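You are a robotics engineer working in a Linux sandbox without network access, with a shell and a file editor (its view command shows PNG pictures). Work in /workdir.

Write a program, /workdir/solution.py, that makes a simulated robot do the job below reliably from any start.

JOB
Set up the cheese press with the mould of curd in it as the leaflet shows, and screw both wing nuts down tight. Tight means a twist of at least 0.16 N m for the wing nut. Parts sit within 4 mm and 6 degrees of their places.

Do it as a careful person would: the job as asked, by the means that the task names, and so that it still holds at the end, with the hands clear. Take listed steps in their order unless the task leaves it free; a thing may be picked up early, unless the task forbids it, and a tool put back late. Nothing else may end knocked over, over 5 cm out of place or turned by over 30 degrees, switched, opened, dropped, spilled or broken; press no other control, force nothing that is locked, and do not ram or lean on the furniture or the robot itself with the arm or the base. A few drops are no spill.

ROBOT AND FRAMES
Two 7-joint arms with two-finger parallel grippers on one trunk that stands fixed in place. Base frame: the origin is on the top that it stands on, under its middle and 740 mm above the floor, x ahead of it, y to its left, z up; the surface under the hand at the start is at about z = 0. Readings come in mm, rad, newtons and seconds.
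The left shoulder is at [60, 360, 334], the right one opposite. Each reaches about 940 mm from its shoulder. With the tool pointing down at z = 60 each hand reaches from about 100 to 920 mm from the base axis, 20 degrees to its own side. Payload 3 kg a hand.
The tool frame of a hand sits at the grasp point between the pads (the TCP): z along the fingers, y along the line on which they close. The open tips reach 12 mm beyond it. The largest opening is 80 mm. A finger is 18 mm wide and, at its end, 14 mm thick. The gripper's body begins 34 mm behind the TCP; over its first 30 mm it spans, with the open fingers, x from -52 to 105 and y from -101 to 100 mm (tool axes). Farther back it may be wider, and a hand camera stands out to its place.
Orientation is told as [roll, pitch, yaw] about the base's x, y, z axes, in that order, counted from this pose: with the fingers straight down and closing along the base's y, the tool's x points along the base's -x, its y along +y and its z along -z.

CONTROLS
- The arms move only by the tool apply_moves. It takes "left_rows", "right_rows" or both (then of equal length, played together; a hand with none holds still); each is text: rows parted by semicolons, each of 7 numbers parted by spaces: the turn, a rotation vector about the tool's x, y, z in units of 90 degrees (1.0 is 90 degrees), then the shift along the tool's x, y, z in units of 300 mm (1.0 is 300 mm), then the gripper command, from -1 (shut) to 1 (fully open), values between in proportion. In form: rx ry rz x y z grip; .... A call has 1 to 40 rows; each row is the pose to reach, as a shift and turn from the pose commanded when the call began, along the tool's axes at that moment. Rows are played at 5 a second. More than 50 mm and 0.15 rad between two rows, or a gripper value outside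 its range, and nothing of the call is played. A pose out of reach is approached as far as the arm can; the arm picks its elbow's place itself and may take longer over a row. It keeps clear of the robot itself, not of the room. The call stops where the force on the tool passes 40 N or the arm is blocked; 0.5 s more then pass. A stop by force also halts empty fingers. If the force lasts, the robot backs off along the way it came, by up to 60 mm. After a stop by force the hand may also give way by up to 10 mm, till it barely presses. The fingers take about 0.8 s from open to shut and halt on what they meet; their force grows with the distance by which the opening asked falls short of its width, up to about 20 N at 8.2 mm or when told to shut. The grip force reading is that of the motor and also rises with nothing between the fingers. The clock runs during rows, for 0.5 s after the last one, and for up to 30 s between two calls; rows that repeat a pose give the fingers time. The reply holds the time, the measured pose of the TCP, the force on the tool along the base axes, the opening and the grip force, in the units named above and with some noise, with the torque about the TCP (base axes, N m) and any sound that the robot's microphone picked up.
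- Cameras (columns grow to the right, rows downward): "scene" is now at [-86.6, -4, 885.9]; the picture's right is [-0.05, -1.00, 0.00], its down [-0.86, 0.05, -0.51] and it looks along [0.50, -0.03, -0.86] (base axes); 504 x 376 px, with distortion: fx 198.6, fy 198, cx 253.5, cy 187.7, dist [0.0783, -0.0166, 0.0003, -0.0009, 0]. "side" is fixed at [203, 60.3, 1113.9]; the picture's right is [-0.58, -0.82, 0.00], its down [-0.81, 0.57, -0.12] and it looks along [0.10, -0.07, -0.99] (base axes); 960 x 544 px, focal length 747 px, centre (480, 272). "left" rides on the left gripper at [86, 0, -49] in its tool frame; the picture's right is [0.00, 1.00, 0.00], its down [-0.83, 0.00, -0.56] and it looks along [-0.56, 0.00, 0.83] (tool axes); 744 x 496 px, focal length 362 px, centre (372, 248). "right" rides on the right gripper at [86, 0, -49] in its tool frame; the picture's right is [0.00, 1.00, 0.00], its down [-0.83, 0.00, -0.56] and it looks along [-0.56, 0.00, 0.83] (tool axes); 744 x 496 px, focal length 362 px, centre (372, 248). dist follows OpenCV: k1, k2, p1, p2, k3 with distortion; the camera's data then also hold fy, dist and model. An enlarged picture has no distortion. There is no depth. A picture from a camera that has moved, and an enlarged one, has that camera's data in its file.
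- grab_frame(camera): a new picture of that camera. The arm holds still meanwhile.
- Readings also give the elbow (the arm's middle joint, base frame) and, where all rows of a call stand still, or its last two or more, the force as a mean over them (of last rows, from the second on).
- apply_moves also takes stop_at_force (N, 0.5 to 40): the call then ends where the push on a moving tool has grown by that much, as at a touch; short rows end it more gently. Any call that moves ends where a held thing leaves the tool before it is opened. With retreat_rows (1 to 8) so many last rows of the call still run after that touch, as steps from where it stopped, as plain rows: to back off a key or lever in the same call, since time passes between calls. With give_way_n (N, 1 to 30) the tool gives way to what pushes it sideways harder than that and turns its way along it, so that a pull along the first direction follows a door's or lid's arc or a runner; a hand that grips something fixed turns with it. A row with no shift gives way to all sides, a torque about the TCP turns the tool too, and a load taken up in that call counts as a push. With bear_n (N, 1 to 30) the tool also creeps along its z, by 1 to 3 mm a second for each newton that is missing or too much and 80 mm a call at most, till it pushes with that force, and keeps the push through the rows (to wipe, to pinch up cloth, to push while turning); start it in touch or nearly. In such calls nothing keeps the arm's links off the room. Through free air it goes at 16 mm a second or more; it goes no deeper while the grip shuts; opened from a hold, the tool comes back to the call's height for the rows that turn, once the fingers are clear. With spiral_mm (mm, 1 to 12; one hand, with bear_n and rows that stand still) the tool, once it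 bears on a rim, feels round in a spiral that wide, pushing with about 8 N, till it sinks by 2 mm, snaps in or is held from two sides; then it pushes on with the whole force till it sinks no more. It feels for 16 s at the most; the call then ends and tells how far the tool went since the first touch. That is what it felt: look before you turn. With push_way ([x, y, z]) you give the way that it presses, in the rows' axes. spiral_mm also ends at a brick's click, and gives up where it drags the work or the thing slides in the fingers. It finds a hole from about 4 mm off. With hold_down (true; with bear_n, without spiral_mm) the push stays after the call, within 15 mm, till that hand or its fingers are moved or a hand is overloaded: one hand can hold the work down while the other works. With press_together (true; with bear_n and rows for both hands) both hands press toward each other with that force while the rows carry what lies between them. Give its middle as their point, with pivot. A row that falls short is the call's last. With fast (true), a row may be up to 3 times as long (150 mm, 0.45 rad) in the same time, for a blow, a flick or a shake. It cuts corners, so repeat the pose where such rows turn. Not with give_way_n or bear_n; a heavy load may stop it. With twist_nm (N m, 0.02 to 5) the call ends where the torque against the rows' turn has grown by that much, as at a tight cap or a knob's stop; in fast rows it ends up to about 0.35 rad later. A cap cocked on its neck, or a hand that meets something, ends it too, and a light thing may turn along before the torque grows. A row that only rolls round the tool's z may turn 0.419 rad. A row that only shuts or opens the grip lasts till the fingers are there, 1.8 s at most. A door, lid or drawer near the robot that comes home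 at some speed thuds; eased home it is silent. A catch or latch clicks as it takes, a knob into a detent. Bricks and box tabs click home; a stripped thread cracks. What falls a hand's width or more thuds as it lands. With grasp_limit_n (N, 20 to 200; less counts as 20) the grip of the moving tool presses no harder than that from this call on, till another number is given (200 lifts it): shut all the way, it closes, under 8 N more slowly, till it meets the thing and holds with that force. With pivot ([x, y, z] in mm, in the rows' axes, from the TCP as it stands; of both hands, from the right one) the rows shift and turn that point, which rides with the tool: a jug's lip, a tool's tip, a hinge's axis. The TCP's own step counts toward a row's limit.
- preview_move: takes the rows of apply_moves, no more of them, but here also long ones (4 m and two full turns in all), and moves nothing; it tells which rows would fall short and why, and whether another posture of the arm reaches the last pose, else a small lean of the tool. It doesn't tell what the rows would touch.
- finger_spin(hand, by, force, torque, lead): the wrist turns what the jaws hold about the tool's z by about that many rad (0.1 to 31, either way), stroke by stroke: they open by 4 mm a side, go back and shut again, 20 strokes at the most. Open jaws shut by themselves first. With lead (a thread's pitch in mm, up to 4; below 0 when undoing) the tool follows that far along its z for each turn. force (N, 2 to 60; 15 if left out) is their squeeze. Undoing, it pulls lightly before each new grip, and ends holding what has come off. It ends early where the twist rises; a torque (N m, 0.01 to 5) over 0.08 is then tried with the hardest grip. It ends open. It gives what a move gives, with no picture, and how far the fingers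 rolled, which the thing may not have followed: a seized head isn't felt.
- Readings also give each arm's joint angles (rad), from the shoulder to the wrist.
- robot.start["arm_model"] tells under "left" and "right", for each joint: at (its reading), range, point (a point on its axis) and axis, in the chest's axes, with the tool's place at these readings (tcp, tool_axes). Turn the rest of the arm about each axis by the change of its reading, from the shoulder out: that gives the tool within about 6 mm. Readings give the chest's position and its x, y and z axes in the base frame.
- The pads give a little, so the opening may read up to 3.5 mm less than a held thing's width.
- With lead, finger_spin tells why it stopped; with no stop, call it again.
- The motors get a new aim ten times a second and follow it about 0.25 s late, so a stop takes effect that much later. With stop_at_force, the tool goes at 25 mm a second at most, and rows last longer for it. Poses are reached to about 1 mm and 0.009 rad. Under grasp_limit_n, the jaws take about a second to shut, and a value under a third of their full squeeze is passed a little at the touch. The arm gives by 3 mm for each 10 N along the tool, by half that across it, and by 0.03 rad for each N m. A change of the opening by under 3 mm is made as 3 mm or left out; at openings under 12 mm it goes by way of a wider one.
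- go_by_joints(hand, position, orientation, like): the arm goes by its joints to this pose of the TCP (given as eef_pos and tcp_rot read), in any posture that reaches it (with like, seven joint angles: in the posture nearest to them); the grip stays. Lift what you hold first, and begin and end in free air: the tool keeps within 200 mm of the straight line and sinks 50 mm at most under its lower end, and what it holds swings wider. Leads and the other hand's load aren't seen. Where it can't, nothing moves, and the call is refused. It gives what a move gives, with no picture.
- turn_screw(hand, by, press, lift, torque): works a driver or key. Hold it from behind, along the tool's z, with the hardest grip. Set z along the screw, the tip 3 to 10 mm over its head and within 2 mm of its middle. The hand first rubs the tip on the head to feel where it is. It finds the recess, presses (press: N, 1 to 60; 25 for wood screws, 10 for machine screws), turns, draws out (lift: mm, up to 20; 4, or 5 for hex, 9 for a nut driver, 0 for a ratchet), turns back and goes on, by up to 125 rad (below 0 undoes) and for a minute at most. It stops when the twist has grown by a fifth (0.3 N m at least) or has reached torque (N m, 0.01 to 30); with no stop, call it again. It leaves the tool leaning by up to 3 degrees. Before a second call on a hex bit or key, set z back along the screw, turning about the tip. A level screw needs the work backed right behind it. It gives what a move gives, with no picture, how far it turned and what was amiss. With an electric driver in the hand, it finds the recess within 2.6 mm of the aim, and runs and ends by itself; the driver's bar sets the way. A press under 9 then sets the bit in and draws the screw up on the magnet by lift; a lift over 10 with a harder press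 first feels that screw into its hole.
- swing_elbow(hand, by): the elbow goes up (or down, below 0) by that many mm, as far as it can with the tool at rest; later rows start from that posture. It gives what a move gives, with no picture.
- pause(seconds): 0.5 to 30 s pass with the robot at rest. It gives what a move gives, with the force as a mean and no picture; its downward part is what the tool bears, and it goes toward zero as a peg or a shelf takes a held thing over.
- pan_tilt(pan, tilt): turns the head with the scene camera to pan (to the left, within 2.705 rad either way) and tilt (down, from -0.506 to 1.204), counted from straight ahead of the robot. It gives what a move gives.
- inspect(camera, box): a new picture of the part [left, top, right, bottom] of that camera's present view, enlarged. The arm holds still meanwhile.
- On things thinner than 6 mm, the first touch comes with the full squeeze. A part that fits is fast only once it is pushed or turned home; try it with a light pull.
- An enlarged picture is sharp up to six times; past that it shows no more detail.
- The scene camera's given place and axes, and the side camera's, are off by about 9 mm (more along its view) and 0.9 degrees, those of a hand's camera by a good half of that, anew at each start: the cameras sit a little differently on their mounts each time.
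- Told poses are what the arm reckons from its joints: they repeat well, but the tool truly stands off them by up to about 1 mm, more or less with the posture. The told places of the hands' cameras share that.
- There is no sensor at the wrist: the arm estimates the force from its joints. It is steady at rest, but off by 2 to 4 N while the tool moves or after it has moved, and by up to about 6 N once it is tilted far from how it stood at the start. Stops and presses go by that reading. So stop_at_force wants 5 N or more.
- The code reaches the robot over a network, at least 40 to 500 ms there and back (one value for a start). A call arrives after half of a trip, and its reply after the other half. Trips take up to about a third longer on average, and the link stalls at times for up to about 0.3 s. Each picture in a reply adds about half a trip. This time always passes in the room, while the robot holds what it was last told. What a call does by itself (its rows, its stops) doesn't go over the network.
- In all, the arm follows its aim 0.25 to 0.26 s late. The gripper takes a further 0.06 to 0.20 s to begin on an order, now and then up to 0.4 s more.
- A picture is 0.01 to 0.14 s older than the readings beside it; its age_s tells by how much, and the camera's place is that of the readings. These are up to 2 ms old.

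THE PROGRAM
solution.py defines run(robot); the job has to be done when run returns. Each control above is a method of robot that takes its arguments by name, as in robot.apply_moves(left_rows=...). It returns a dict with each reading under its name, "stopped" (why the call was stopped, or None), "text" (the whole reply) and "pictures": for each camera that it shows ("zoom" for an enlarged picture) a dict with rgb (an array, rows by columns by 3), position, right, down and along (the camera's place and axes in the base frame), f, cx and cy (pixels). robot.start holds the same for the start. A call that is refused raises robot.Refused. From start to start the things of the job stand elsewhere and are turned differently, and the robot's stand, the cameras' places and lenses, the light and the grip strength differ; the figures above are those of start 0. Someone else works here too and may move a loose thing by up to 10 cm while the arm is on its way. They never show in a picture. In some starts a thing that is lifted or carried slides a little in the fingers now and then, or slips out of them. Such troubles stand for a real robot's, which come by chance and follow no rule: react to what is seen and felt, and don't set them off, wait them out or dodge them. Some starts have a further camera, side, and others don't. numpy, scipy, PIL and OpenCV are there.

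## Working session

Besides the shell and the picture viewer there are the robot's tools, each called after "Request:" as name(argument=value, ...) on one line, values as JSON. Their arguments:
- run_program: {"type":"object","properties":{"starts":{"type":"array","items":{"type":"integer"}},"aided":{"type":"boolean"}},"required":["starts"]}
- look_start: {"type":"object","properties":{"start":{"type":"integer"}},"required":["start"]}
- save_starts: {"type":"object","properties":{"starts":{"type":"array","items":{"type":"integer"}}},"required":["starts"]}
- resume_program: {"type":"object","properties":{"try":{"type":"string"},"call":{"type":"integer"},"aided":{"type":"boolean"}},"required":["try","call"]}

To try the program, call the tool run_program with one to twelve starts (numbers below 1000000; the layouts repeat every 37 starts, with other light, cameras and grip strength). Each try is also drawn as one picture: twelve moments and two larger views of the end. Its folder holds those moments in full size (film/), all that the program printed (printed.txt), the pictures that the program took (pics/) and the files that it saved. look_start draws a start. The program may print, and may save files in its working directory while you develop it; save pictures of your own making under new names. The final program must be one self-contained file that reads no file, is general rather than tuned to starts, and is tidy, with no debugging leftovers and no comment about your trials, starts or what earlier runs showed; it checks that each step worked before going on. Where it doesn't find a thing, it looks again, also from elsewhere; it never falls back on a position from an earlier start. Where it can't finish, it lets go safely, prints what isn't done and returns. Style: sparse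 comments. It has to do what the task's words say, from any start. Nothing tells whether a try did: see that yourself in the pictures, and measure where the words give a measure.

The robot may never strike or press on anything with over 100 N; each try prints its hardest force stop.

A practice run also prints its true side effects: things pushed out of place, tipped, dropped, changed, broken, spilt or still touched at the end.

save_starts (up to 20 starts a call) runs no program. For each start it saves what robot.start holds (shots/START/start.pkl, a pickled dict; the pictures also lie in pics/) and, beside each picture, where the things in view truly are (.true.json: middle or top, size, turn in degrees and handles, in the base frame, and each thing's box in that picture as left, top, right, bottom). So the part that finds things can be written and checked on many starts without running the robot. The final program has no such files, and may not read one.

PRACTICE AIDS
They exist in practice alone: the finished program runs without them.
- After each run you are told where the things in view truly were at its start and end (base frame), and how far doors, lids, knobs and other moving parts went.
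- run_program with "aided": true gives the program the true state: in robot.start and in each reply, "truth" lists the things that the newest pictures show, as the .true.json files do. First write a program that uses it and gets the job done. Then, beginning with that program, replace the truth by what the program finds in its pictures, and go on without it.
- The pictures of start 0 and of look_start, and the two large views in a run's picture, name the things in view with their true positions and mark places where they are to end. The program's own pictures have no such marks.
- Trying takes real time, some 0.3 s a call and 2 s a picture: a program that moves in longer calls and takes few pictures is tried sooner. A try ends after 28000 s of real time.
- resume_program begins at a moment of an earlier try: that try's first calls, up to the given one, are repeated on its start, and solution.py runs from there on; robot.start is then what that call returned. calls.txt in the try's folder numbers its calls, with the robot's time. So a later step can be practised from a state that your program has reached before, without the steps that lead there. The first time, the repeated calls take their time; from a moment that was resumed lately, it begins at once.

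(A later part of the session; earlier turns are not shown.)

```bash
cd /workdir && wc -l src/* devtail.py && cat build.sh rs.sh && cat src/a_kin.py src/b_shapes.py
```

```text
  195 src/a_kin.py
  224 src/b_shapes.py
  100 src/c_parts.py
  386 src/d_vision.py
  320 src/e_arm.py
  143 src/f_room.py
  164 src/g_plan.py
  229 src/h_job.py
   44 devtail.py
 1805 total
#!/bin/bash
# build.sh            dev build;  build.sh final;  build.sh RUN STEP  (resume build; prints the call number)
cd /workdir
if [ "$1" = final ]; then cat src/[a-z]_*.py | grep -v '#dev$' > solution.py; exit; fi
cat src/[a-z]_*.py devtail.py > solution.py
if [ -n "$2" ]; then echo "RESUME='$(base64 -w0 runs/$1/state$2.pkl)'" >> solution.py
 python3 -c "import pickle;print('time',pickle.load(open('runs/$1/state$2.pkl','rb'))['time'])"; fi
[ -f extra.py ] && cat extra.py >> solution.py; true
#!/bin/bash
# rs.sh RUN STEP : resume build + call number
t=$(./build.sh $1 $2 | cut -d' ' -f2); awk -v t=$t '$2+0<=t+0.001{n=$1} END{print "call",n}' runs/$1/calls.txt
"""Sets up the cheese press as the leaflet shows and tightens both wing nuts.

Lengths are in mm, poses are 4x4 matrices in the base frame.
"""
import itertools

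import cv2
import numpy as np
from scipy import ndimage
from scipy.optimize import least_squares
from scipy.sparse.csgraph import dijkstra
from scipy.spatial.distance import cdist
from scipy.spatial.transform import Rotation

PI = np.pi
EX, EY, EZ = np.eye(3)
DOWN = np.diag([-1.0, 1.0, -1.0])


class Failed(Exception):
    pass


# ---------------------------------------------------------------- geometry

def unit(v):
    v = np.asarray(v, float)
    return v / np.maximum(np.linalg.norm(v, axis=-1, keepdims=True), 1e-12)


def norm(v):
    return np.linalg.norm(v, axis=-1)


def turn(vector):
    return Rotation.from_rotvec(np.asarray(vector, float)).as_matrix()


def rotvec(R):
    return Rotation.from_matrix(R).as_rotvec()


def pose(p=(0, 0, 0), R=np.eye(3)):
    T = np.eye(4)
    T[:3, :3], T[:3, 3] = R, p
    return T


def spin(axis, angle):
    return pose(R=turn(np.asarray(axis) * angle))


def inv(T):
    return pose(-T[:3, :3].T @ T[:3, 3], T[:3, :3].T)


def moved(T, by):
    return pose(T[:3, 3] + by, T[:3, :3])


def apply(T, points):
    return np.asarray(points, float) @ T[:3, :3].T + T[:3, 3]


def spread(poses, points):
    """Points carried by each of a stack of poses."""
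    return points @ poses[..., :3, :3].swapaxes(-1, -2) + poses[..., None, :3, 3]


def axes(z, y):
    z = unit(z)
    x = unit(np.cross(y, z))
    return np.column_stack([x, np.cross(z, x), z])


def heading(angle):
    angle = np.asarray(angle, float)
    return np.stack([np.cos(angle), np.sin(angle), 0 * angle], -1)


def wrap(angle, period=2 * PI):
    return (angle + period / 2) % period - period / 2


def between(A, B, t):
    w = rotvec(A[:3, :3].T @ B[:3, :3])
    return pose(A[:3, 3] + t * (B[:3, 3] - A[:3, 3]), A[:3, :3] @ turn(w * t))


def gap(A, B):
    return norm(A[:3, 3] - B[:3, 3]), norm(rotvec(A[:3, :3].T @ B[:3, :3]))


# -------------------------------------------------------------- kinematics

LINK_A = [0, 0, 0, 82.5, -82.5, 0, 88]
LINK_D = [0, 0, 316, 0, 384, 0, 0]
LINK_TWIST = [0, -1, 1, 1, -1, 1, 1]
FLANGE = pose((0, 0, 207), np.diag([-1.0, -1.0, 1.0]))
JOINT_SIGN = {"left": np.array([-1, 1, -1, -1, -1, -1, -1.0]),
              "right": np.array([1, 1, 1, -1, 1, -1, 1.0])}
JOINT_ZERO = np.array([0, 0, 0, 0, 0, PI, 0])


def link_step(i, q):
    c, s = np.cos(q), np.sin(q)
    sa = LINK_TWIST[i]
    ca = 1 - abs(sa)
    T = np.zeros(np.shape(q) + (4, 4))
    T[..., 0, 0], T[..., 0, 1], T[..., 0, 3] = c, -s, LINK_A[i]
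    T[..., 1, 0], T[..., 1, 1], T[..., 1, 2], T[..., 1, 3] = s * ca, c * ca, -sa, -sa * LINK_D[i]
    T[..., 2, 0], T[..., 2, 1], T[..., 2, 2], T[..., 2, 3] = s * sa, c * sa, ca, ca * LINK_D[i]
    T[..., 3, 3] = 1
    return T


class Chain:
    """Kinematics of one arm."""

    def __init__(self, side, start):
        model = start["arm_model"][side]
        self.sign = JOINT_SIGN[side]
        self.shoulder = np.add(model["point"][0], start["chest position"])
        ends = self.from_reading(np.array(model["range"]).T)
        self.low, self.high = ends.min(0), ends.max(0)

    def from_reading(self, reading):
        return self.sign * np.asarray(reading, float) + JOINT_ZERO

    def to_reading(self, q):
        return (q - JOINT_ZERO) * self.sign

    def frames(self, q):
        """The seven link frames and the tool frame."""
        T, out = pose(self.shoulder), []
        for i in range(7):
            T = T @ link_step(i, q[..., i])
            out.append(T)
        return out + [T @ FLANGE]

    def tool(self, q):
        return self.frames(q)[-1]

    def slack(self, q):
        return np.minimum(q - self.low, self.high - q).min(-1)

    def postures(self, tools, step=0.12, slack=0.08):
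        """All postures for a stack of tool poses, and the index of the pose of each."""
        tools = np.reshape(tools, (-1, 4, 4))
        last = np.arange(self.low[6] + slack, self.high[6] - slack, step)
        T6 = (tools @ inv(FLANGE))[:, None] @ np.linalg.inv(link_step(6, last))
        v = np.einsum("...ji,...j->...i", T6[..., :3, :3], self.shoulder - T6[..., :3, 3])
        a, upper, fore = LINK_A[3], LINK_D[2], LINK_D[4]
        k = complex(upper * fore - a * a, a * (upper + fore))
        c = ((v ** 2).sum(-1) - upper ** 2 - fore ** 2 - 2 * a * a) / (2 * abs(k))
        q4 = -np.angle(k) - np.arccos(np.clip(c, -1, 1))
        vx = a - upper * np.sin(q4) - a * np.cos(q4)
        vy = a * np.sin(q4) - upper * np.cos(q4) - fore
        i, j = np.nonzero((abs(c) < 1) & (abs(v[..., 2]) < vx) & (q4 > self.low[3] + slack))
        v, q4, vx, vy, T6 = v[i, j], q4[i, j], vx[i, j], vy[i, j], T6[i, j]
        first = np.arcsin(v[:, 2] / vx)
        found = []
        for q5 in (first, wrap(PI - first)):
            q6 = np.arctan2(vy, vx * np.cos(q5)) - np.arctan2(v[:, 1], v[:, 0])
            q6 = wrap(q6 - 1.9) + 1.9
            lower = (link_step(3, q4) @ link_step(4, q5) @ link_step(5, q6))[:, :3, :3]
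            R = T6[:, :3, :3] @ lower.transpose(0, 2, 1)
            for s in (1, -1):
                found.append(np.column_stack([
                    np.arctan2(s * R[:, 1, 2], s * R[:, 0, 2]), s * np.arccos(np.clip(R[:, 2, 2], -1, 1)),
                    np.arctan2(s * R[:, 2, 1], -s * R[:, 2, 0]), q4, q5, q6, last[j]]))
        q, index = np.concatenate(found), np.tile(i, 4)
        ok = self.slack(q) >= slack
        return q[ok], index[ok]

    def jacobian(self, q):
        frames = self.frames(q)
        z = np.stack([T[..., :3, 2] for T in frames[:7]], -2)
        arm = frames[7][..., None, :3, 3] - np.stack([T[..., :3, 3] for T in frames[:7]], -2)
        return np.concatenate([np.cross(z, arm) / 1000, z], -1).swapaxes(-1, -2), frames[7]

    def follow(self, q, tools, shares=(1 / 3, 1 / 2, 1, 1)):
        """The postures that the least joint motion from q gives at the tool poses, and by how much they miss."""
        for share in (*shares, None):
            J, T = self.jacobian(q)
            swing = np.cross(T[..., :3, :3], tools[..., :3, :3], axis=-2).sum(-1) / 2
            error = np.concatenate([(tools[..., :3, 3] - T[..., :3, 3]) / 1000, swing], -1)
            if share is None:
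                return q, norm(error) * 1000
            Jt = J.swapaxes(-1, -2)
            q = q + share * (Jt @ np.linalg.solve(J @ Jt + 1e-5 * np.eye(6), error[..., None]))[..., 0]

    def self_motion(self, q):
        """The direction in which the joints can move with the tool at rest."""
        return np.linalg.svd(self.jacobian(q)[0])[2][..., -1, :]


# ------------------------------------------------------------------ shapes

class Solid:
    """A convex outline drawn out from z0 to z1, with round holes (x, y, radius) through it."""

    def __init__(self, z0, z1, holes=(), frame=None):
        self.z0, self.z1, self.holes, self.frame = z0, z1, holes, frame
        self.back = None if frame is None else inv(frame)

    def local(self, points):
        return points if self.frame is None else apply(self.back, points)

    def distance(self, points):
        P = self.local(points)
        a = self.flat_distance(P[..., :2])
        for x, y, r in self.holes:
            a = np.maximum(a, r - np.hypot(P[..., 0] - x, P[..., 1] - y))
        b = np.maximum(self.z0 - P[..., 2], P[..., 2] - self.z1)
        return np.minimum(np.maximum(a, b), 0) + np.hypot(np.maximum(a, 0), np.maximum(b, 0))

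    def pierced(self, points, eye):
        """How far each line of sight from a point to the eye runs inside the solid."""
        P = self.local(points)
        D = self.local(eye) - P
        length = norm(D)
        D = D / length[:, None] + 1e-9
        a, b = (self.z0 - P[:, 2]) / D[:, 2], (self.z1 - P[:, 2]) / D[:, 2]
        near, far = self.flat_span(P[:, :2], D[:, :2])
        near = np.maximum(np.maximum(near, np.minimum(a, b)), 0)
        far = np.minimum(np.minimum(far, np.maximum(a, b)), length)
        inside = np.maximum(far - near, 0)
        for x, y, r in self.holes:
            a, b = circle_span(P[:, :2] - (x, y), D[:, :2], r)
            inside -= np.maximum(np.minimum(far, b) - np.maximum(near, a), 0)
        return inside

    def edges(self, eye, spacing):
        """Points and tangents of all edges and outlines, as seen from the eye."""
        found = self.own_edges(self.local(eye), spacing)
        for x, y, r in self.holes:
            found += [circle_edge(x, y, z, r, spacing) for z in (self.z0, self.z1)]
        P, D = (np.concatenate(a) for a in zip(*found))
        return (P, D) if self.frame is None else (apply(self.frame, P), D @ self.frame[:3, :3].T)

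    def corners(self):
        P = np.array([(x, y, z) for x, y in self.outline for z in (self.z0, self.z1)])
        return P if self.frame is None else apply(self.frame, P)


def circle_span(P, D, radius):
    a, b = (D ** 2).sum(1), (P * D).sum(1)
    root = np.sqrt(np.maximum(b * b - a * ((P ** 2).sum(1) - radius ** 2), 0))
    return (-b - root) / a, (-b + root) / a


def circle_edge(x, y, z, radius, spacing):
    angle = np.linspace(0, 2 * PI, max(int(2 * PI * radius / spacing), 14), endpoint=False)
    return heading(angle) * radius + (x, y, z), heading(angle + PI / 2)


def line_edge(a, b, spacing):
    a, b = np.asarray(a, float), np.asarray(b, float)
    n = max(int(norm(b - a) / spacing), 1)
    return a + np.outer((np.arange(n) + 0.5) / n, b - a), np.tile(unit(b - a), (n, 1))


class Cylinder(Solid):
    def __init__(self, radius, z0, z1, bore=0, at=(0, 0)):
        super().__init__(z0, z1, [(*at, bore)] if bore else [])
        self.radius, self.at = radius, np.array(at, float)
        self.outline = heading(np.arange(16) * PI / 8)[:, :2] * radius + at

    def flat_distance(self, P):
        return norm(P - self.at) - self.radius

    def flat_span(self, P, D):
        return circle_span(P - self.at, D, self.radius - 0.02)

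    def own_edges(self, eye, spacing):
        found = [circle_edge(*self.at, z, self.radius, spacing) for z in (self.z0, self.z1)]
        v = eye[:2] - self.at
        if norm(v) > self.radius and self.z1 - self.z0 > 2:
            for side in (1, -1):
                p = self.at + self.radius * heading(
                    np.arctan2(v[1], v[0]) + side * np.arccos(self.radius / norm(v)))[:2]
                found.append(line_edge((*p, self.z0), (*p, self.z1), spacing))
        return found


class Prism(Solid):
    def __init__(self, outline, z0, z1, holes=(), frame=None):
        super().__init__(z0, z1, holes, frame)
        self.outline = np.array(outline, float)
        side = unit(np.roll(self.outline, -1, 0) - self.outline)
        self.normals = np.column_stack([side[:, 1], -side[:, 0]])
        self.offsets = (self.normals * self.outline).sum(1)

    def flat_distance(self, P):
        return (P @ self.normals.T - self.offsets).max(-1)

    def flat_span(self, P, D):
        rate = D @ self.normals.T
        t = (self.offsets - 0.01 - P @ self.normals.T) / rate
        return np.where(rate < 0, t, -np.inf).max(1), np.where(rate > 0, t, np.inf).min(1)

    def own_edges(self, eye, spacing):
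        found = []
        for a, b in zip(self.outline, np.roll(self.outline, -1, 0)):
            found += [line_edge((*a, z), (*b, z), spacing) for z in (self.z0, self.z1)]
            found.append(line_edge((*a, self.z0), (*a, self.z1), spacing))
        return found


class Coil(Cylinder):
    """A coil spring: a tube to the touch, a wound wire to the eye."""

    def __init__(self, radius, wire, height, turns):
        super().__init__(radius + wire, 0, height, radius - wire)
        t = np.linspace(0, 1, 36 * int(turns))
        self.wire = wire
        self.line = heading(2 * PI * turns * t) * radius + np.outer(wire + (height - 2 * wire) * t, EZ)
        self.core = Balls(self.line, np.full(len(t), 0.85 * wire))

    def pierced(self, points, eye):
        return self.core.hides(points, eye) * 1.0

    def edges(self, eye, spacing):
        skip = max(int(spacing / norm(self.line[1] - self.line[0])), 1)
        P, D = self.line[::skip], unit(np.gradient(self.line, axis=0))[::skip]
        side = unit(np.cross(D, P - eye)) * self.wire
        return np.vstack([P + side, P - side]), np.vstack([D, D])


def box(x0, x1, y0, y1, z0, z1, holes=()):
    return Prism([(x0, y0), (x1, y0), (x1, y1), (x0, y1)], z0, z1, holes)


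class Model:
    """A rigid body made of solids."""

    def __init__(self, solids):
        self.solids = solids
        self.corners = np.concatenate([s.corners() for s in solids])
        self.low, self.high = self.corners.min(0), self.corners.max(0)
        self.middle = (self.low + self.high) / 2
        self.reach = norm(self.corners - self.middle).max()
        self.height = self.low[2] + self.high[2]

    def distance(self, points):
        return np.min([s.distance(points) for s in self.solids], 0)

    def hides(self, points, eye):
        return sum(s.pierced(points, eye) for s in self.solids) > 0.25

    def edges(self, eye, spacing):
        P, D = (np.concatenate(a) for a in zip(*[s.edges(eye, spacing) for s in self.solids]))
        seen = ~self.hides(P, eye)
        return P[seen], D[seen]


class Thing:
    """A model at a pose. It can serve as a solid of a larger model."""

    def __init__(self, model, T=np.eye(4)):
        self.model, self.T, self.back = model, T, inv(T)
        self.middle = apply(T, model.middle)
        self.low, self.high = self.corners().min(0), self.corners().max(0)

    def corners(self):
        return apply(self.T, self.model.corners)

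    def distance(self, points):
        return self.model.distance(apply(self.back, points))

    def pierced(self, points, eye):
        sight, off = points.mean(0) - eye, self.middle - eye
        nearest = unit(sight) * np.clip(off @ unit(sight), 0, norm(sight))
        if norm(off - nearest) > self.model.reach + norm(points - points.mean(0)).max():
            return np.zeros(len(points))
        return self.model.hides(apply(self.back, points), apply(self.back, eye)) * 1.0

    def hides(self, points, eye):
        return self.pierced(points, eye) > 0

    def edges(self, eye, spacing):
        P, D = self.model.edges(apply(self.back, eye), spacing)
        return apply(self.T, P), D @ self.T[:3, :3].T

    def carried(self, T):
        return Thing(self.model, T @ self.T)


class Balls:
    """A body made of spheres."""

    def __init__(self, centres, radii):
        self.centres, self.radii = centres, radii
        self.low, self.high = (centres - radii[:, None]).min(0), (centres + radii[:, None]).max(0)

    def distance(self, points):
        return (cdist(points, self.centres) - self.radii).min(1)

    def hides(self, points, eye):
        way, off = unit(eye - points), self.centres - eye
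        ahead = -way @ off.T
        return ((ahead > 0) & (ahead < norm(points - eye)[:, None])
                & ((off ** 2).sum(1) - ahead ** 2 < self.radii ** 2)).any(1)


def clearance(obstacles, centres, radii, enough=40):
    """The least gap between any obstacle and each set of spheres."""
    points = centres.reshape(-1, 3)
    radii = np.broadcast_to(radii, centres.shape[:-1]).ravel()
    gaps = np.full(len(points), float(enough))
    low, high = (points - (radii + enough)[:, None]).T, (points + (radii + enough)[:, None]).T
    for thing in obstacles:
        near = np.arange(len(points))
        for k in (2, 1, 0):
            near = near[(low[k, near] < thing.high[k]) & (high[k, near] > thing.low[k])]
        if len(near):
            gaps[near] = np.minimum(gaps[near], thing.distance(points[near]) - radii[near])
    return gaps.reshape(centres.shape[:-1]).min(-1)
```

```bash
cd /workdir && cat src/c_parts.py
```

```text
# ------------------------------------------------------------------- parts

UPRIGHT, ON_SIDE = np.eye(3), turn(EX * PI / 2)


class Grasp:
    """A tool pose on a part, the opening at which the pads meet it, and the opening to come and go with."""

    def __init__(self, T, width, ajar, cost, final):
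        self.T, self.width, self.ajar, self.cost, self.final = T, width, ajar, cost, final
        self.inside = ajar < width


def grasps(at, width, ajar, pitches=(0,), backs=(0,), cost=0.0, frame=np.eye(4), final=True):
    """Grasps that close along y with the pads' middle at a point, pitched (degrees) and drawn back (mm).

    A final grasp is one with which the part may be put into the press.
    """
    return [Grasp(frame @ pose(at, turn(EY * np.radians(pitch)) @ DOWN) @ pose((0, 0, -3 - back)), width, ajar,
                  cost + min(max(pitch / 50, -pitch / 35), 1.5) + back / 15, final)
            for pitch in pitches for back in backs]


class Part(Model):
    """A kind of loose part: its shape and colour, how it may lie, and how it may be held."""

    def __init__(self, name, colour, solids, holds=(), turns=24, flips=False, rests=(UPRIGHT,), raised=0, tilt=0.1,
                 stays_level=False):
        super().__init__(solids)
        self.name, self.colour, self.rests, self.raised, self.tilt = name, colour, rests, raised, tilt
        self.holds, self.stays_level = sorted(holds, key=lambda grasp: grasp.cost), stays_level
        self.round = turns > 2
        self.turns = np.array([spin(EZ, 2 * PI * k / turns) for k in range(turns)])
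        self.flip = pose((0, 0, self.height), turn(EX * PI)) if flips else None
        self.alike = np.vstack([self.turns, self.flip @ self.turns]) if flips else self.turns
        half = (self.high - self.low) / 2
        count = 1 if half[0] < 3 * half[1] else 7
        centres = self.middle + np.outer(np.linspace(-1, 1, count), EX) * (half[0] - half[0] / count)
        self.cover = np.column_stack([centres, np.full(count, cdist(self.corners, centres).min(1).max())])
        points = np.random.default_rng(0).uniform(self.low, self.high, (2000, 3))
        self.body = points[self.distance(points) < 0][:90]
        self.level = self.body[:, 2].mean() + raised

    def apart(self, A, B):
        """How far any point of the part has to go from one pose to another that looks the same."""
        if self.round:
            ends = np.outer((self.middle[2] - self.reach, self.middle[2] + self.reach), EZ)
        else:
            ends = self.corners
        return norm(spread(A @ self.alike, ends) - apply(B, ends)).max(1).min()


ROD_AT, ROD_TOP, ROD_RADIUS, BASE_TOP, MAT_TOP = 95, 245, 5, 30.5, 12
LEANS = (0, 15, -15, 30, -25, 42)
ALL_ROUND = tuple(range(-176, 181, 8))


def bar(half_width, z0, z1, bore):
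    return [box(-113, 113, -half_width, half_width, z0, z1, [(x, 0, bore) for x in (-ROD_AT, ROD_AT)])]


MAT = Part("mat", "mat", [box(-154.5, 154.5, -419.6, 419.6, 1.4, 10.6)], turns=2, tilt=1e-4)
FRAME = Part("frame", "red wood", [box(-120, 120, -75, 75, 1, 28.7), Cylinder(71.5, 28.7, 35.3, 67)]
             + [Cylinder(4.9, 28.7, ROD_TOP - 0.8, at=(x, 0)) for x in (-ROD_AT, ROD_AT)], turns=2, tilt=0.02)
THREAD = Model([Cylinder(4, -0.01, 0), Cylinder(5, -29.6, -2.3)])
DISH = Part("whey dish", "blue", [Cylinder(65.9, 0.8, 23.2, 62.1), Cylinder(62.2, 0.8, 5.7)],
            [g for y in (-64, 64) for g in grasps((0, y, 18.5), 4, 20, LEANS, (0, 4))], stays_level=True)
DRAIN = Part("drain plate", "white", [Cylinder(60.5, 0.5, 7.7), Cylinder(54.5, 7.7, 21.5, 50.9)],
             grasps((0, 0, 19), 73.6, 58), stays_level=True)
MOULD = Part("mould", "curd or white", [Cylinder(50.1, 0.4, 84.6, 46.7), Cylinder(46.8, 0.4, 63)],
             grasps((0, 0, 77), 65.8, 48), stays_level=True)
FOLLOWER = Part("follower", "green", [Cylinder(46, 0.6, 9.7), Cylinder(24.4, 9.7, 27.4, 20.8)],
                grasps((0, 0, 21), 48.4, 61, LEANS, (0, 4)))
PUSHER = Part("pusher", "pale wood", [Cylinder(20, 0.9, 54.1)],
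              grasps((0, 0, 42), 39.8, 56, LEANS + (-45, -60, 62, 75, 90)), flips=True, rests=(UPRIGHT, ON_SIDE))
WOODEN_BAR = Part("wooden bar", "pale wood", bar(20, 0.3, 17.7, 5.7),
                  grasps((-16, 0, 13), 40, 58, (28,)) + grasps((-22, 0, 12), 40, 58, (18,), cost=0.3),
                  turns=2, flips=True, raised=7, tilt=0.05)
METAL_BAR = Part("metal bar", "steel", bar(14.1, 0.4, 7.6, 5.9),
                 grasps((-12, 0, 4), 28, 46, (26,)) + grasps((-20, 0, 4), 28, 46, (0, 12), cost=0.6),
                 turns=2, flips=True, raised=7, tilt=0.05)
WASHER = Part("washer", "black", [Cylinder(11.9, 0.5, 6.5, 5.5)], grasps((0, 0, 3.5), 24, 38, LEANS, (3, 7.5)),
              flips=True, raised=6, tilt=0.05)
SPRING = Part("spring", "red", [Coil(8, 1.5, 32, 6)],
              grasps((0, 0, 24), 19, 34, LEANS + (-45, -60, 62, 75, 90), (0, 3)), flips=True, rests=(UPRIGHT, ON_SIDE))
WING = [(9, 2.7), (13.5, 2.7), (24.8, 11.8), (24.8, 21.6), (18.6, 23.8), (9, 12)]
NUT = Part("wing nut", "brass", [Cylinder(9.5, 0.5, 11.5, 5.3)]
           + [Prism(WING, -2.15, 2.15, frame=spin(EZ, angle) @ spin(EX, PI / 2)) for angle in (0, PI)],
           grasps((0, 0, 17), 49.5, 64, frame=spin(EZ, PI / 2))
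           + grasps((0, 0, 17), 49.5, 64, ALL_ROUND, (1, 5), frame=spin(EZ, PI / 2), final=False)
           + [g for side in (PI / 2, -PI / 2) for g in grasps(
               (0, 0, 0), 12, 26, range(-30, 31, 10), (1, 4), 1, pose((0, 0, 6)) @ spin(EX, side), False)],
           turns=2, rests=(UPRIGHT, turn(EX * PI), turn(EX * 2.4), *[turn(EY * a) @ ON_SIDE for a in (0, 0.37, -0.37)]))

# The leaflet's order: each part, its place along the frame, and how far above its foot the next one sits.
STEPS = [(DISH, 0, 5.5), (DRAIN, 0, 8), (MOULD, 0, 55), (FOLLOWER, 0, 10), (PUSHER, 0, 55), (WOODEN_BAR, 0, 18),
         (WASHER, ROD_AT, 7), (WASHER, -ROD_AT, 7), (SPRING, ROD_AT, 32), (SPRING, -ROD_AT, 32), (METAL_BAR, 0, 8),
         (WASHER, ROD_AT, 7), (WASHER, -ROD_AT, 7), (NUT, ROD_AT, 0), (NUT, -ROD_AT, 0)]
```

```bash
cd /workdir && cat src/d_vision.py
```

```text
# ---------------------------------------------------------------- pictures

# Hue (degrees), saturation and lightness beside the mat's, then the spread across the hue, along it and in lightness.
COLOURS = {"mat": (162, 0.13, 0, 0.035, 0.05, 0.3), "table": (-51, 0.5, 0.2, 0.035, 0.11, 0.4),
           "red wood": (-41, 0.53, 0.1, 0.04, 0.13, 0.35), "pale wood": (-57, 0.33, 0.5, 0.03, 0.06, 0.35),
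           "brass": (-73, 0.68, -0.15, 0.09, 0.25, 0.55), "curd": (-80, 0.27, 0.5, 0.035, 0.06, 0.3),
           "blue": (143, 0.44, 0, 0.05, 0.14, 0.4), "green": (-144, 0.5, 0.1, 0.06, 0.13, 0.4),
           "red": (-6, 1.15, -0.8, 0.17, 0.4, 0.7), "white": (0, 0, 0.8, 0.035, 0.035, 0.3),
           "steel": (100, 0.02, 0.35, 0.035, 0.035, 0.3), "black": (120, 0.03, -0.65, 0.04, 0.04, 0.3)}
GREY = np.array([0.12, -0.04, 0])
TONE_LOW, TONE_STEP, TONE_BINS = np.array([-0.9, -1.6, -2.2]), np.array([0.02, 0.02, 0.15]), (140, 115, 25)


def tones(rgb):
    red, green, blue = np.moveaxis(np.log(rgb + np.float32(4)), -1, 0)
    return np.stack([red - green, blue - green, green], -1)


def colour_tables():
    """For each colour, the chance that a pixel of a given tone shows it."""
    tone = np.indices(TONE_BINS).reshape(3, -1).T * TONE_STEP + TONE_LOW - GREY
    density = {}
    for name, (hue, saturation, lightness, across, along, light) in COLOURS.items():
        miss = (tone @ turn(EZ * np.radians(hue)) - (saturation, 0, lightness)) / (along, across, light)
        density[name] = (1 + (miss ** 2).sum(1) / 8) ** -5.5 / (along * across * light)
    total = sum(density.values()) + 1
    return {name: (value / total).astype(np.float32) for name, value in density.items()}


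COLOUR_TABLES = colour_tables()


class Camera:
    """Where a camera sits on its hand, and in what tone it shows the mat."""

    def __init__(self, mount):
        self.told = self.mount = mount
        self.tint = np.array([-0.13, 0.06, 4.37])

    def shift_near_field(self, by):
        """Shifts what is seen at the fingers by so much (tool axes), and leaves what is seen from afar."""
        eye, far = self.mount[:3, 3], apply(self.mount, 450 * EZ)
        R = turn(np.cross(eye - far, by) / 450 / (450 - norm(eye)))
        self.mount = pose(far - R @ far, R) @ self.mount

    def balance(self, views, mat):
        points, seen = apply(mat.T, np.mgrid[-140:141:10, -400:401:10, MAT_TOP:MAT_TOP + 1].reshape(3, -1).T), []
        for view in views:
            uv = view.project(points)[0]
            if view.camera is self:
                seen += list(tones(sample(view.smooth(0.7), uv[None])[0, view.shows(uv)]))
        for tolerance in (0.15, 0.08, 0.05):
            alike = [tone for tone in seen if norm((tone - self.tint) * (1, 1, 0.15)) < tolerance]
            self.tint = np.median(alike + [self.tint], 0)


class View:
    """A picture from a hand's camera, and whatever of the hand was in its way."""

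    def __init__(self, picture, tool, camera, blockers=()):
        self.picture, self.tool, self.camera, self.blockers = picture, tool, camera, list(blockers)
        self.rgb, self.f = picture["rgb"], picture["f"]
        self.centre = np.array([picture["cx"], picture["cy"]]) - 0.5
        self.size = np.array(self.rgb.shape[1::-1])
        self.cache = {}

    @property
    def T(self):
        return self.tool @ self.camera.mount

    @property
    def eye(self):
        return self.T[:3, 3]

    def project(self, points):
        P = (points - self.eye) @ self.T[:3, :3]
        depth = np.maximum(P[..., 2], 1e-3)
        return P[..., :2] * self.f / depth[..., None] + self.centre, depth

    def shows(self, uv, border=2):
        return ((uv >= border) & (uv <= self.size - 1 - border)).all(-1)

    def rays(self, uv):
        uv = (np.asarray(uv, float) - self.centre) / self.f
        return unit(np.concatenate([uv, np.ones_like(uv[..., :1])], -1)) @ self.T[:3, :3].T

    def at_height(self, uv, z):
        d = self.rays(uv)
        return self.eye + d * ((z - self.eye[2]) / np.minimum(d[..., 2], -1e-3))[..., None]

    def hidden(self, points, others=()):
        out = np.zeros(len(points), bool)
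        for thing in [*self.blockers, *others] if len(points) else []:
            out |= thing.hides(points, self.eye)
        return out

    def smooth(self, blur):
        level = int(max(round(2 * np.log2(blur / 0.7)), 0))
        if level not in self.cache:
            self.cache[level] = cv2.GaussianBlur(self.rgb.astype(np.float32), (0, 0), 0.7 * 2 ** (level / 2))
        return self.cache[level]


    def from_hand(self):
        """The same picture in the axes of the tool, for a look at what it holds."""
        return View(self.picture, np.eye(4), self.camera, [Thing(self.blockers[0].model)])

    def likeness(self, colour):
        """Two layers: how well each pixel matches the colour, and whether it counts."""
        key = (colour, *self.camera.tint)
        if key not in self.cache:
            bins = np.rint((tones(self.smooth(0.7)) - self.camera.tint - TONE_LOW) / TONE_STEP).astype(int)
            table = sum(COLOUR_TABLES[name] for name in colour.split(" or "))
            match = table[np.ravel_multi_index(np.moveaxis(bins, -1, 0), TONE_BINS, "clip")]
            clear = np.full(match.shape, 255, np.uint8)
            for thing in self.blockers:
                for solid in thing.model.solids:
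                    uv = np.clip(self.project(apply(thing.T, solid.corners()))[0], -2e4, 2e4)
                    cv2.fillConvexPoly(clear, cv2.convexHull(uv.astype(np.int32)), 0)
            self.cache[key] = np.dstack([(match * clear).astype(np.uint8), clear])
        return self.cache[key]


def sample(image, uv, border=cv2.BORDER_REPLICATE):
    flat = np.clip(uv.reshape(len(uv), -1, 2), -1e4, 1e4).astype(np.float32)
    return cv2.remap(image, flat, None, cv2.INTER_LINEAR, borderMode=border).reshape(uv.shape[:-1] + image.shape[2:])


def share(colour, points, views):
    """How far the pictures agree that each point has the colour."""
    total = sum(sample(view.likeness(colour), view.project(points)[0], cv2.BORDER_CONSTANT) / np.float32(255)
                for view in views)
    return total[..., 0] / np.maximum(total[..., 1], 0.5)


# ------------------------------------------------------------ edge fitting

TAPS = 14


def edge_peaks(view, uv, normal, step):
    """For each tap along each normal: the place (in taps) and weight of the nearest edge."""
    taps = np.arange(-TAPS - 2, TAPS + 3)
    tangent = normal[:, ::-1] * (1, -1)
    side = np.array([-1.5, 0, 1.5])[:, None, None] * tangent[:, None, None]
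    grid = uv[:, None, None] + step * (side + taps[:, None] * normal[:, None, None])
    strip = sample(view.smooth(0.8 * step), grid)
    across = norm((strip[:, :, 2:] - strip[:, :, :-2]).mean(1))
    along = norm(strip[:, 2] - strip[:, 0])[:, 2:-2] * 2 / 3
    a, b, c = across[:, :-2], across[:, 1:-1], across[:, 2:]
    faint = 0.06 * (strip[:, 1, 2:-2].mean(-1) + 16)
    weight = (b * b / (b * b + 2 * along ** 2 + 1e-9)) ** 2 * b * b / (b * b + faint ** 2)
    peak = (b > a) & (b >= c) & (weight > 0.12)
    place = taps[2:-2] + 0.5 * (c - a) / np.maximum(2 * b - a - c, 1e-9)
    index = np.arange(2 * TAPS + 1)
    before = np.maximum.accumulate(np.where(peak, index, -99), 1)
    after = np.minimum.accumulate(np.where(peak, index, 199)[:, ::-1], 1)[:, ::-1]
    nearest = np.clip(np.where(index - before <= after - index, before, after), 0, 2 * TAPS)
    return (np.take_along_axis(np.where(peak, place, 99), nearest, 1),
            np.take_along_axis(weight * peak, nearest, 1))


def edge_points(model, T, view, others, spacing):
    """Visible edge points: pixels, normals, and how they move with a shift and turn of the part."""
    P, D = model.edges(apply(inv(T), view.eye), spacing)
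    P, D = apply(T, P), D @ T[:3, :3].T
    uv, depth = view.project(P)
    keep = view.shows(uv, 4) & (depth > 20) & (norm(np.cross(D, unit(P - view.eye))) > 0.2)
    keep[keep] = ~view.hidden(P[keep], others)
    P, D, uv, depth = P[keep], D[keep], uv[keep], depth[keep]
    tangent = unit(view.project(P + 0.05 * D)[0] - uv)
    normal = tangent[:, ::-1] * (1, -1)
    slope = np.column_stack([normal * view.f, -((uv - view.centre) * normal).sum(1)]) / depth[:, None]
    slope = slope @ view.T[:3, :3].T
    return uv, normal, np.hstack([slope, np.cross(P - apply(T, model.middle), slope)])


class Fit(Thing):
    """A thing as found: the share of its edges that the pictures show, and how firmly they fix its pose."""

    def __init__(self, model, T, support=0.0, count=0, firmness=np.zeros((6, 6))):
        super().__init__(model, T)
        self.support, self.count, self.firmness = support, count, firmness


def nudge(model, T, delta):
    middle, R = apply(T, model.middle), turn(delta[3:])
    return pose(middle + delta[:3] - R @ middle, R) @ T


def fit(model, guess, views, shift, tilt, others=(), finest=0.15, starts=24, points=1.0):
    """Moves a model from its guessed pose until its edges lie on those in the pictures.

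    shift (mm) and tilt (rad) tell how far off the guess may be, per axis or for all three.
    """
    sigma = np.concatenate([np.broadcast_to(shift, 3), np.broadcast_to(tilt, 3)]).astype(float)
    lever = np.repeat([1, 0.7 * model.reach], 3)
    spacing = (0.35 * model.reach ** 0.62 + 0.3) / points
    rng = np.random.default_rng(1)
    T, scope, last = guess, (sigma * lever).max(), False
    for _ in range(8):
        rows = []
        for view in views:
            uv, normal, J = edge_points(model, T, view, others, spacing)
            if len(uv) >= 8:
                scale = np.median(norm(J[:, :3]))
                step = max(max(scope * 2.4 / TAPS, finest) * scale, 0.7)
                rows.append((J * sigma / step, *edge_peaks(view, uv, normal, step),
                             np.full(len(uv), step / scale)))
        if not rows:
            return Fit(model, T)
        J, place, weight, grain = (np.concatenate(a) for a in zip(*rows))
        done = offset(model, guess, T) / sigma
        x = rng.normal(size=(1 if last else starts, 6)) * np.minimum(scope / (sigma * lever), 1) * 0.8
        x[0] = 0
        trust = min(40 * len(rows) / len(J), 1)
        line = np.arange(len(J))
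        for width in (1.6, 1.2, 1, 1) if last else (4, 3, 2.2, 1.6, 1.2, 1, 1):
            d = x @ J.T
            tap = np.clip(np.rint(d).astype(int) + TAPS, 0, 2 * TAPS)
            miss = place[line, tap] - d
            hit = weight[line, tap] * np.exp(-0.5 * (miss / width) ** 2)
            H = (J.T * (hit * trust)[:, None]) @ J + np.eye(6)
            x = x + np.linalg.solve(H, ((hit * trust * miss) @ J - x - done)[..., None])[..., 0]
        best = np.argmax(hit.sum(1) * trust - 0.25 * ((x + done) ** 2).sum(1))
        T = nudge(model, T, x[best] * sigma)
        if last:
            break
        last = scope * 2.4 / TAPS <= grain.min() * 1.01 and grain.min() <= max(finest, 0.7 / scale) * 1.01
        scope = max(scope * 0.3, 0.01)
    return Fit(model, T, hit[best].mean(), len(J), (H[best] - np.eye(6)) / np.outer(sigma, sigma))


def offset(model, T, new):
    return np.concatenate([apply(new, model.middle) - apply(T, model.middle), rotvec(new[:3, :3] @ T[:3, :3].T)])


def calibrate(cameras, views, things, doubt):
    """Corrects the cameras' mounts so that all pictures agree on the things, and tells where those then are.

    The first thing lies flat on the table.
    """
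    size = 6 * (len(cameras) + len(things))
    seen = []
    for view, (k, thing) in itertools.product(views, enumerate(things)):
        found = fit(thing.model, thing.T, [view], doubt, doubt / 400, things[:k] + things[k + 1:], finest=0.4)
        if found.support > 0.35 and found.count > 30:
            R, A, m = view.T[:3, :3], np.zeros((6, size)), 6 * cameras.index(view.camera)
            A[:3, m:m + 3] = A[3:, m + 3:m + 6] = -R
            A[:3, m + 3:m + 6] = np.cross(thing.middle - view.eye, R, axis=0)
            A[:, 6 * (len(cameras) + k):][:, :6] = np.eye(6)
            slack = np.diag([0.4] * 3 + [0.002] * 3) ** 2
            firmness = np.linalg.solve(np.eye(6) + found.firmness @ slack, found.firmness)
            seen.append((A, firmness, offset(thing.model, thing.T, found.T)))
    prior = np.array([6, 6, 6, 0.015, 0.015, 0.015] * len(cameras)
                     + [30, 30, 0.1, 1e-4, 1e-4, 0.1] + [30, 30, 30, 0.2, 0.2, 0.2] * (len(things) - 1)) ** -2.0
    x = np.zeros(size)
    for tolerance in (1e4, 300, 30, 8, 8, 8):
        H, g = np.diag(prior), np.zeros(size)
        for A, firmness, d in seen:
            weight = 1 / (1 + (d - A @ x) @ firmness @ (d - A @ x) / tolerance)
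            H, g = H + weight * A.T @ firmness @ A, g + weight * A.T @ firmness @ d
        x = np.linalg.solve(H, g)
    x = x.reshape(-1, 6)
    for camera, d in zip(cameras, x):
        camera.mount = camera.mount @ pose(d[:3], turn(d[3:]))
    return [Thing(thing.model, nudge(thing.model, thing.T, d)) for thing, d in zip(things, x[len(cameras):])]


# ----------------------------------------------------------------- finding

TABLE_TOP = np.array([[70, -680], [720, 680]])


def ground(mat, points):
    """The height of the table or the mat under some points."""
    if mat is None:
        return np.zeros(points.shape[:-1])
    return MAT_TOP * (abs(apply(mat.back, points)[..., :2]) < MAT.high[:2]).all(-1)


def set_down(part, R, places, mat):
    """Poses at which the part, turned by R, rests with its middle over the places."""
    T = np.tile(np.eye(4), (len(places), 1, 1))
    T[:, :3, :3] = R
    T[:, :2, 3] = places[:, :2] - (T[:, :3, :3] @ part.middle)[:, :2]
    corners = spread(T, part.corners)
    T[:, 2, 3] = (ground(mat, corners) - corners[..., 2]).max(1) + part.low[2]
    return T


def attitudes(part):
    """The ways in which a part may lie, close enough together to search by."""
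    count = int(2 * PI * part.reach / (3 + part.reach / 30)) // 2 * 2
    found = []
    for rest in part.rests:
        upright = rest[2, 2] > 0.99
        steps = 1 if upright and part.round else count // 2 if upright or part.round else count
        found += [turn(EZ * 2 * PI * k / count) @ rest for k in range(steps)]
    return np.array(found)


def likely_places(part, views, mat, bounds, obstacles, count):
    """Where the colours, seen from above, best match the part's footprint: pairs of place and attitude."""
    cell = np.clip(part.reach / 14, 2, 8)
    border = part.reach + 2 * cell
    grid = np.stack(np.meshgrid(*[np.arange(a - border, b + border, cell) for a, b in bounds.T], [0],
                                indexing="ij"), -1)[:, :, 0]
    grid[..., 2] = ground(mat, grid) + part.level
    match = share(part.colour, grid, views).astype(np.float32)
    half, turned = int(border / cell), attitudes(part)
    scores = []
    for R in turned:
        inside = np.zeros((2 * half + 1,) * 2, np.uint8)
        for solid in part.solids:
            outline = ((solid.corners() - part.middle) @ R.T)[:, 1::-1] / cell + half
            cv2.fillConvexPoly(inside, cv2.convexHull(np.rint(outline * 16).astype(np.int32)), 1, shift=4)
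        around = cv2.dilate(inside, np.ones((7, 7), np.uint8)) - cv2.dilate(inside, np.ones((3, 3), np.uint8))
        scores.append(cv2.filter2D(match, -1, inside / inside.sum() - 0.8 * around / around.sum()))
    score, best, found = np.max(scores, 0), np.argmax(scores, 0), []
    score[((grid[..., :2] < bounds[0]) | (grid[..., :2] > bounds[1])).any(-1)] = 0
    while len(found) < count and score.max() > max([0.04] + [0.3 * f[0] for f in found]):
        peak = np.unravel_index(np.argmax(score), score.shape)
        if clearance(obstacles, grid[peak][None], 0) > 4:
            found.append((score[peak], grid[peak], turned[best[peak]]))
        score[norm(grid[..., :2] - grid[peak][:2]) < min(part.reach, 60)] = 0
    return [f[1:] for f in found]


def resting_poses(part, R, place, mat):
    """The level pose at a place and, over the mat's edge, the lowest leaning one."""
    level = moved(set_down(part, R, place[None], mat)[0], EZ * part.raised)
    if part.tilt < 0.1:
        return [level]
    leans = [mat.T[:3, axis] * angle for axis in (0, 1) for angle in np.linspace(-0.3, 0.3, 21)]
    leaning = set_down(part, turn(leans) @ R, np.tile(place, (len(leans), 1)), mat)
    lowest = leaning[np.argmin(spread(leaning, part.middle[None])[:, 0, 2] - 12 * norm(np.array(leans)))]
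    return [level, lowest] if lowest[2, 2] < 0.999 else [level]


def likely_poses(part, place, views, mat):
    """Poses near a place at which the part's body falls on its colour in all pictures."""
    rng, turned = np.random.default_rng(2), attitudes(part)
    T = set_down(part, turned, np.tile(place, (len(turned), 1)), mat)
    for scatter, keep in ((4, 24), (3, 16), (2, 12), (1.2, 12), (0.7, 12)):
        step = rng.normal(size=(len(T), 60, 6)) * scatter * np.repeat([1, 0.8 / part.reach], 3)
        step[:, 0] = 0
        R = turn(step[..., 3:].reshape(-1, 3)).reshape(len(T), -1, 3, 3) @ T[:, None, :3, :3]
        tried = np.tile(T[:, None], (1, 60, 1, 1))
        tried[..., :3, :3] = R
        tried[..., :3, 3] = spread(T, part.middle[None]) + step[..., :3] - R @ part.middle
        score = share(part.colour, spread(tried, part.body), views).mean(-1)
        order = np.argsort(-score.max(1))[:keep]
        T = tried[order, score.argmax(1)[order]]
    found = []
    for candidate in T:
        if all(part.apart(candidate, other) > 6 for other in found):
            found.append(candidate)
    return found[:3]


def trust(thing, views):
    """How well a fit's edges and colour agree with the pictures."""
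    return thing.support * np.sqrt(share(thing.model.colour, apply(thing.T, thing.model.body)[None], views).mean())


def find(part, views, mat, count=1, bounds=TABLE_TOP, others=(), avoid=(), doubt=0):
    """Up to so many parts of a kind that lie loose within the bounds, the surest first."""
    found = []
    for place, R in likely_places(part, views, mat, bounds, [*others, *avoid], count + 2):
        if len(part.rests) > 1:
            guesses = likely_poses(part, place, views, mat)
        else:
            guesses = resting_poses(part, R, place, mat)
        shift = 2 + part.reach / 25 + doubt
        tilt = np.minimum((0.1, 0.1, 0.1), (part.tilt, part.tilt, shift / part.reach))
        fits = [fit(part, T, views, shift, tilt, others, finest=0.3 + doubt / 4) for T in guesses]
        best = max(fits, key=lambda thing: trust(thing, views))
        found.append(fit(part, best.T, views, shift / 2, tilt / 2, others, finest=0.3 + doubt / 4))
    kept = []
    for thing in sorted(found, key=lambda thing: -trust(thing, views)):
        if trust(thing, views) > 0.15 and all(norm(thing.middle - k.middle) > 15 for k in kept):
            kept.append(thing)
    return kept[:count]
```

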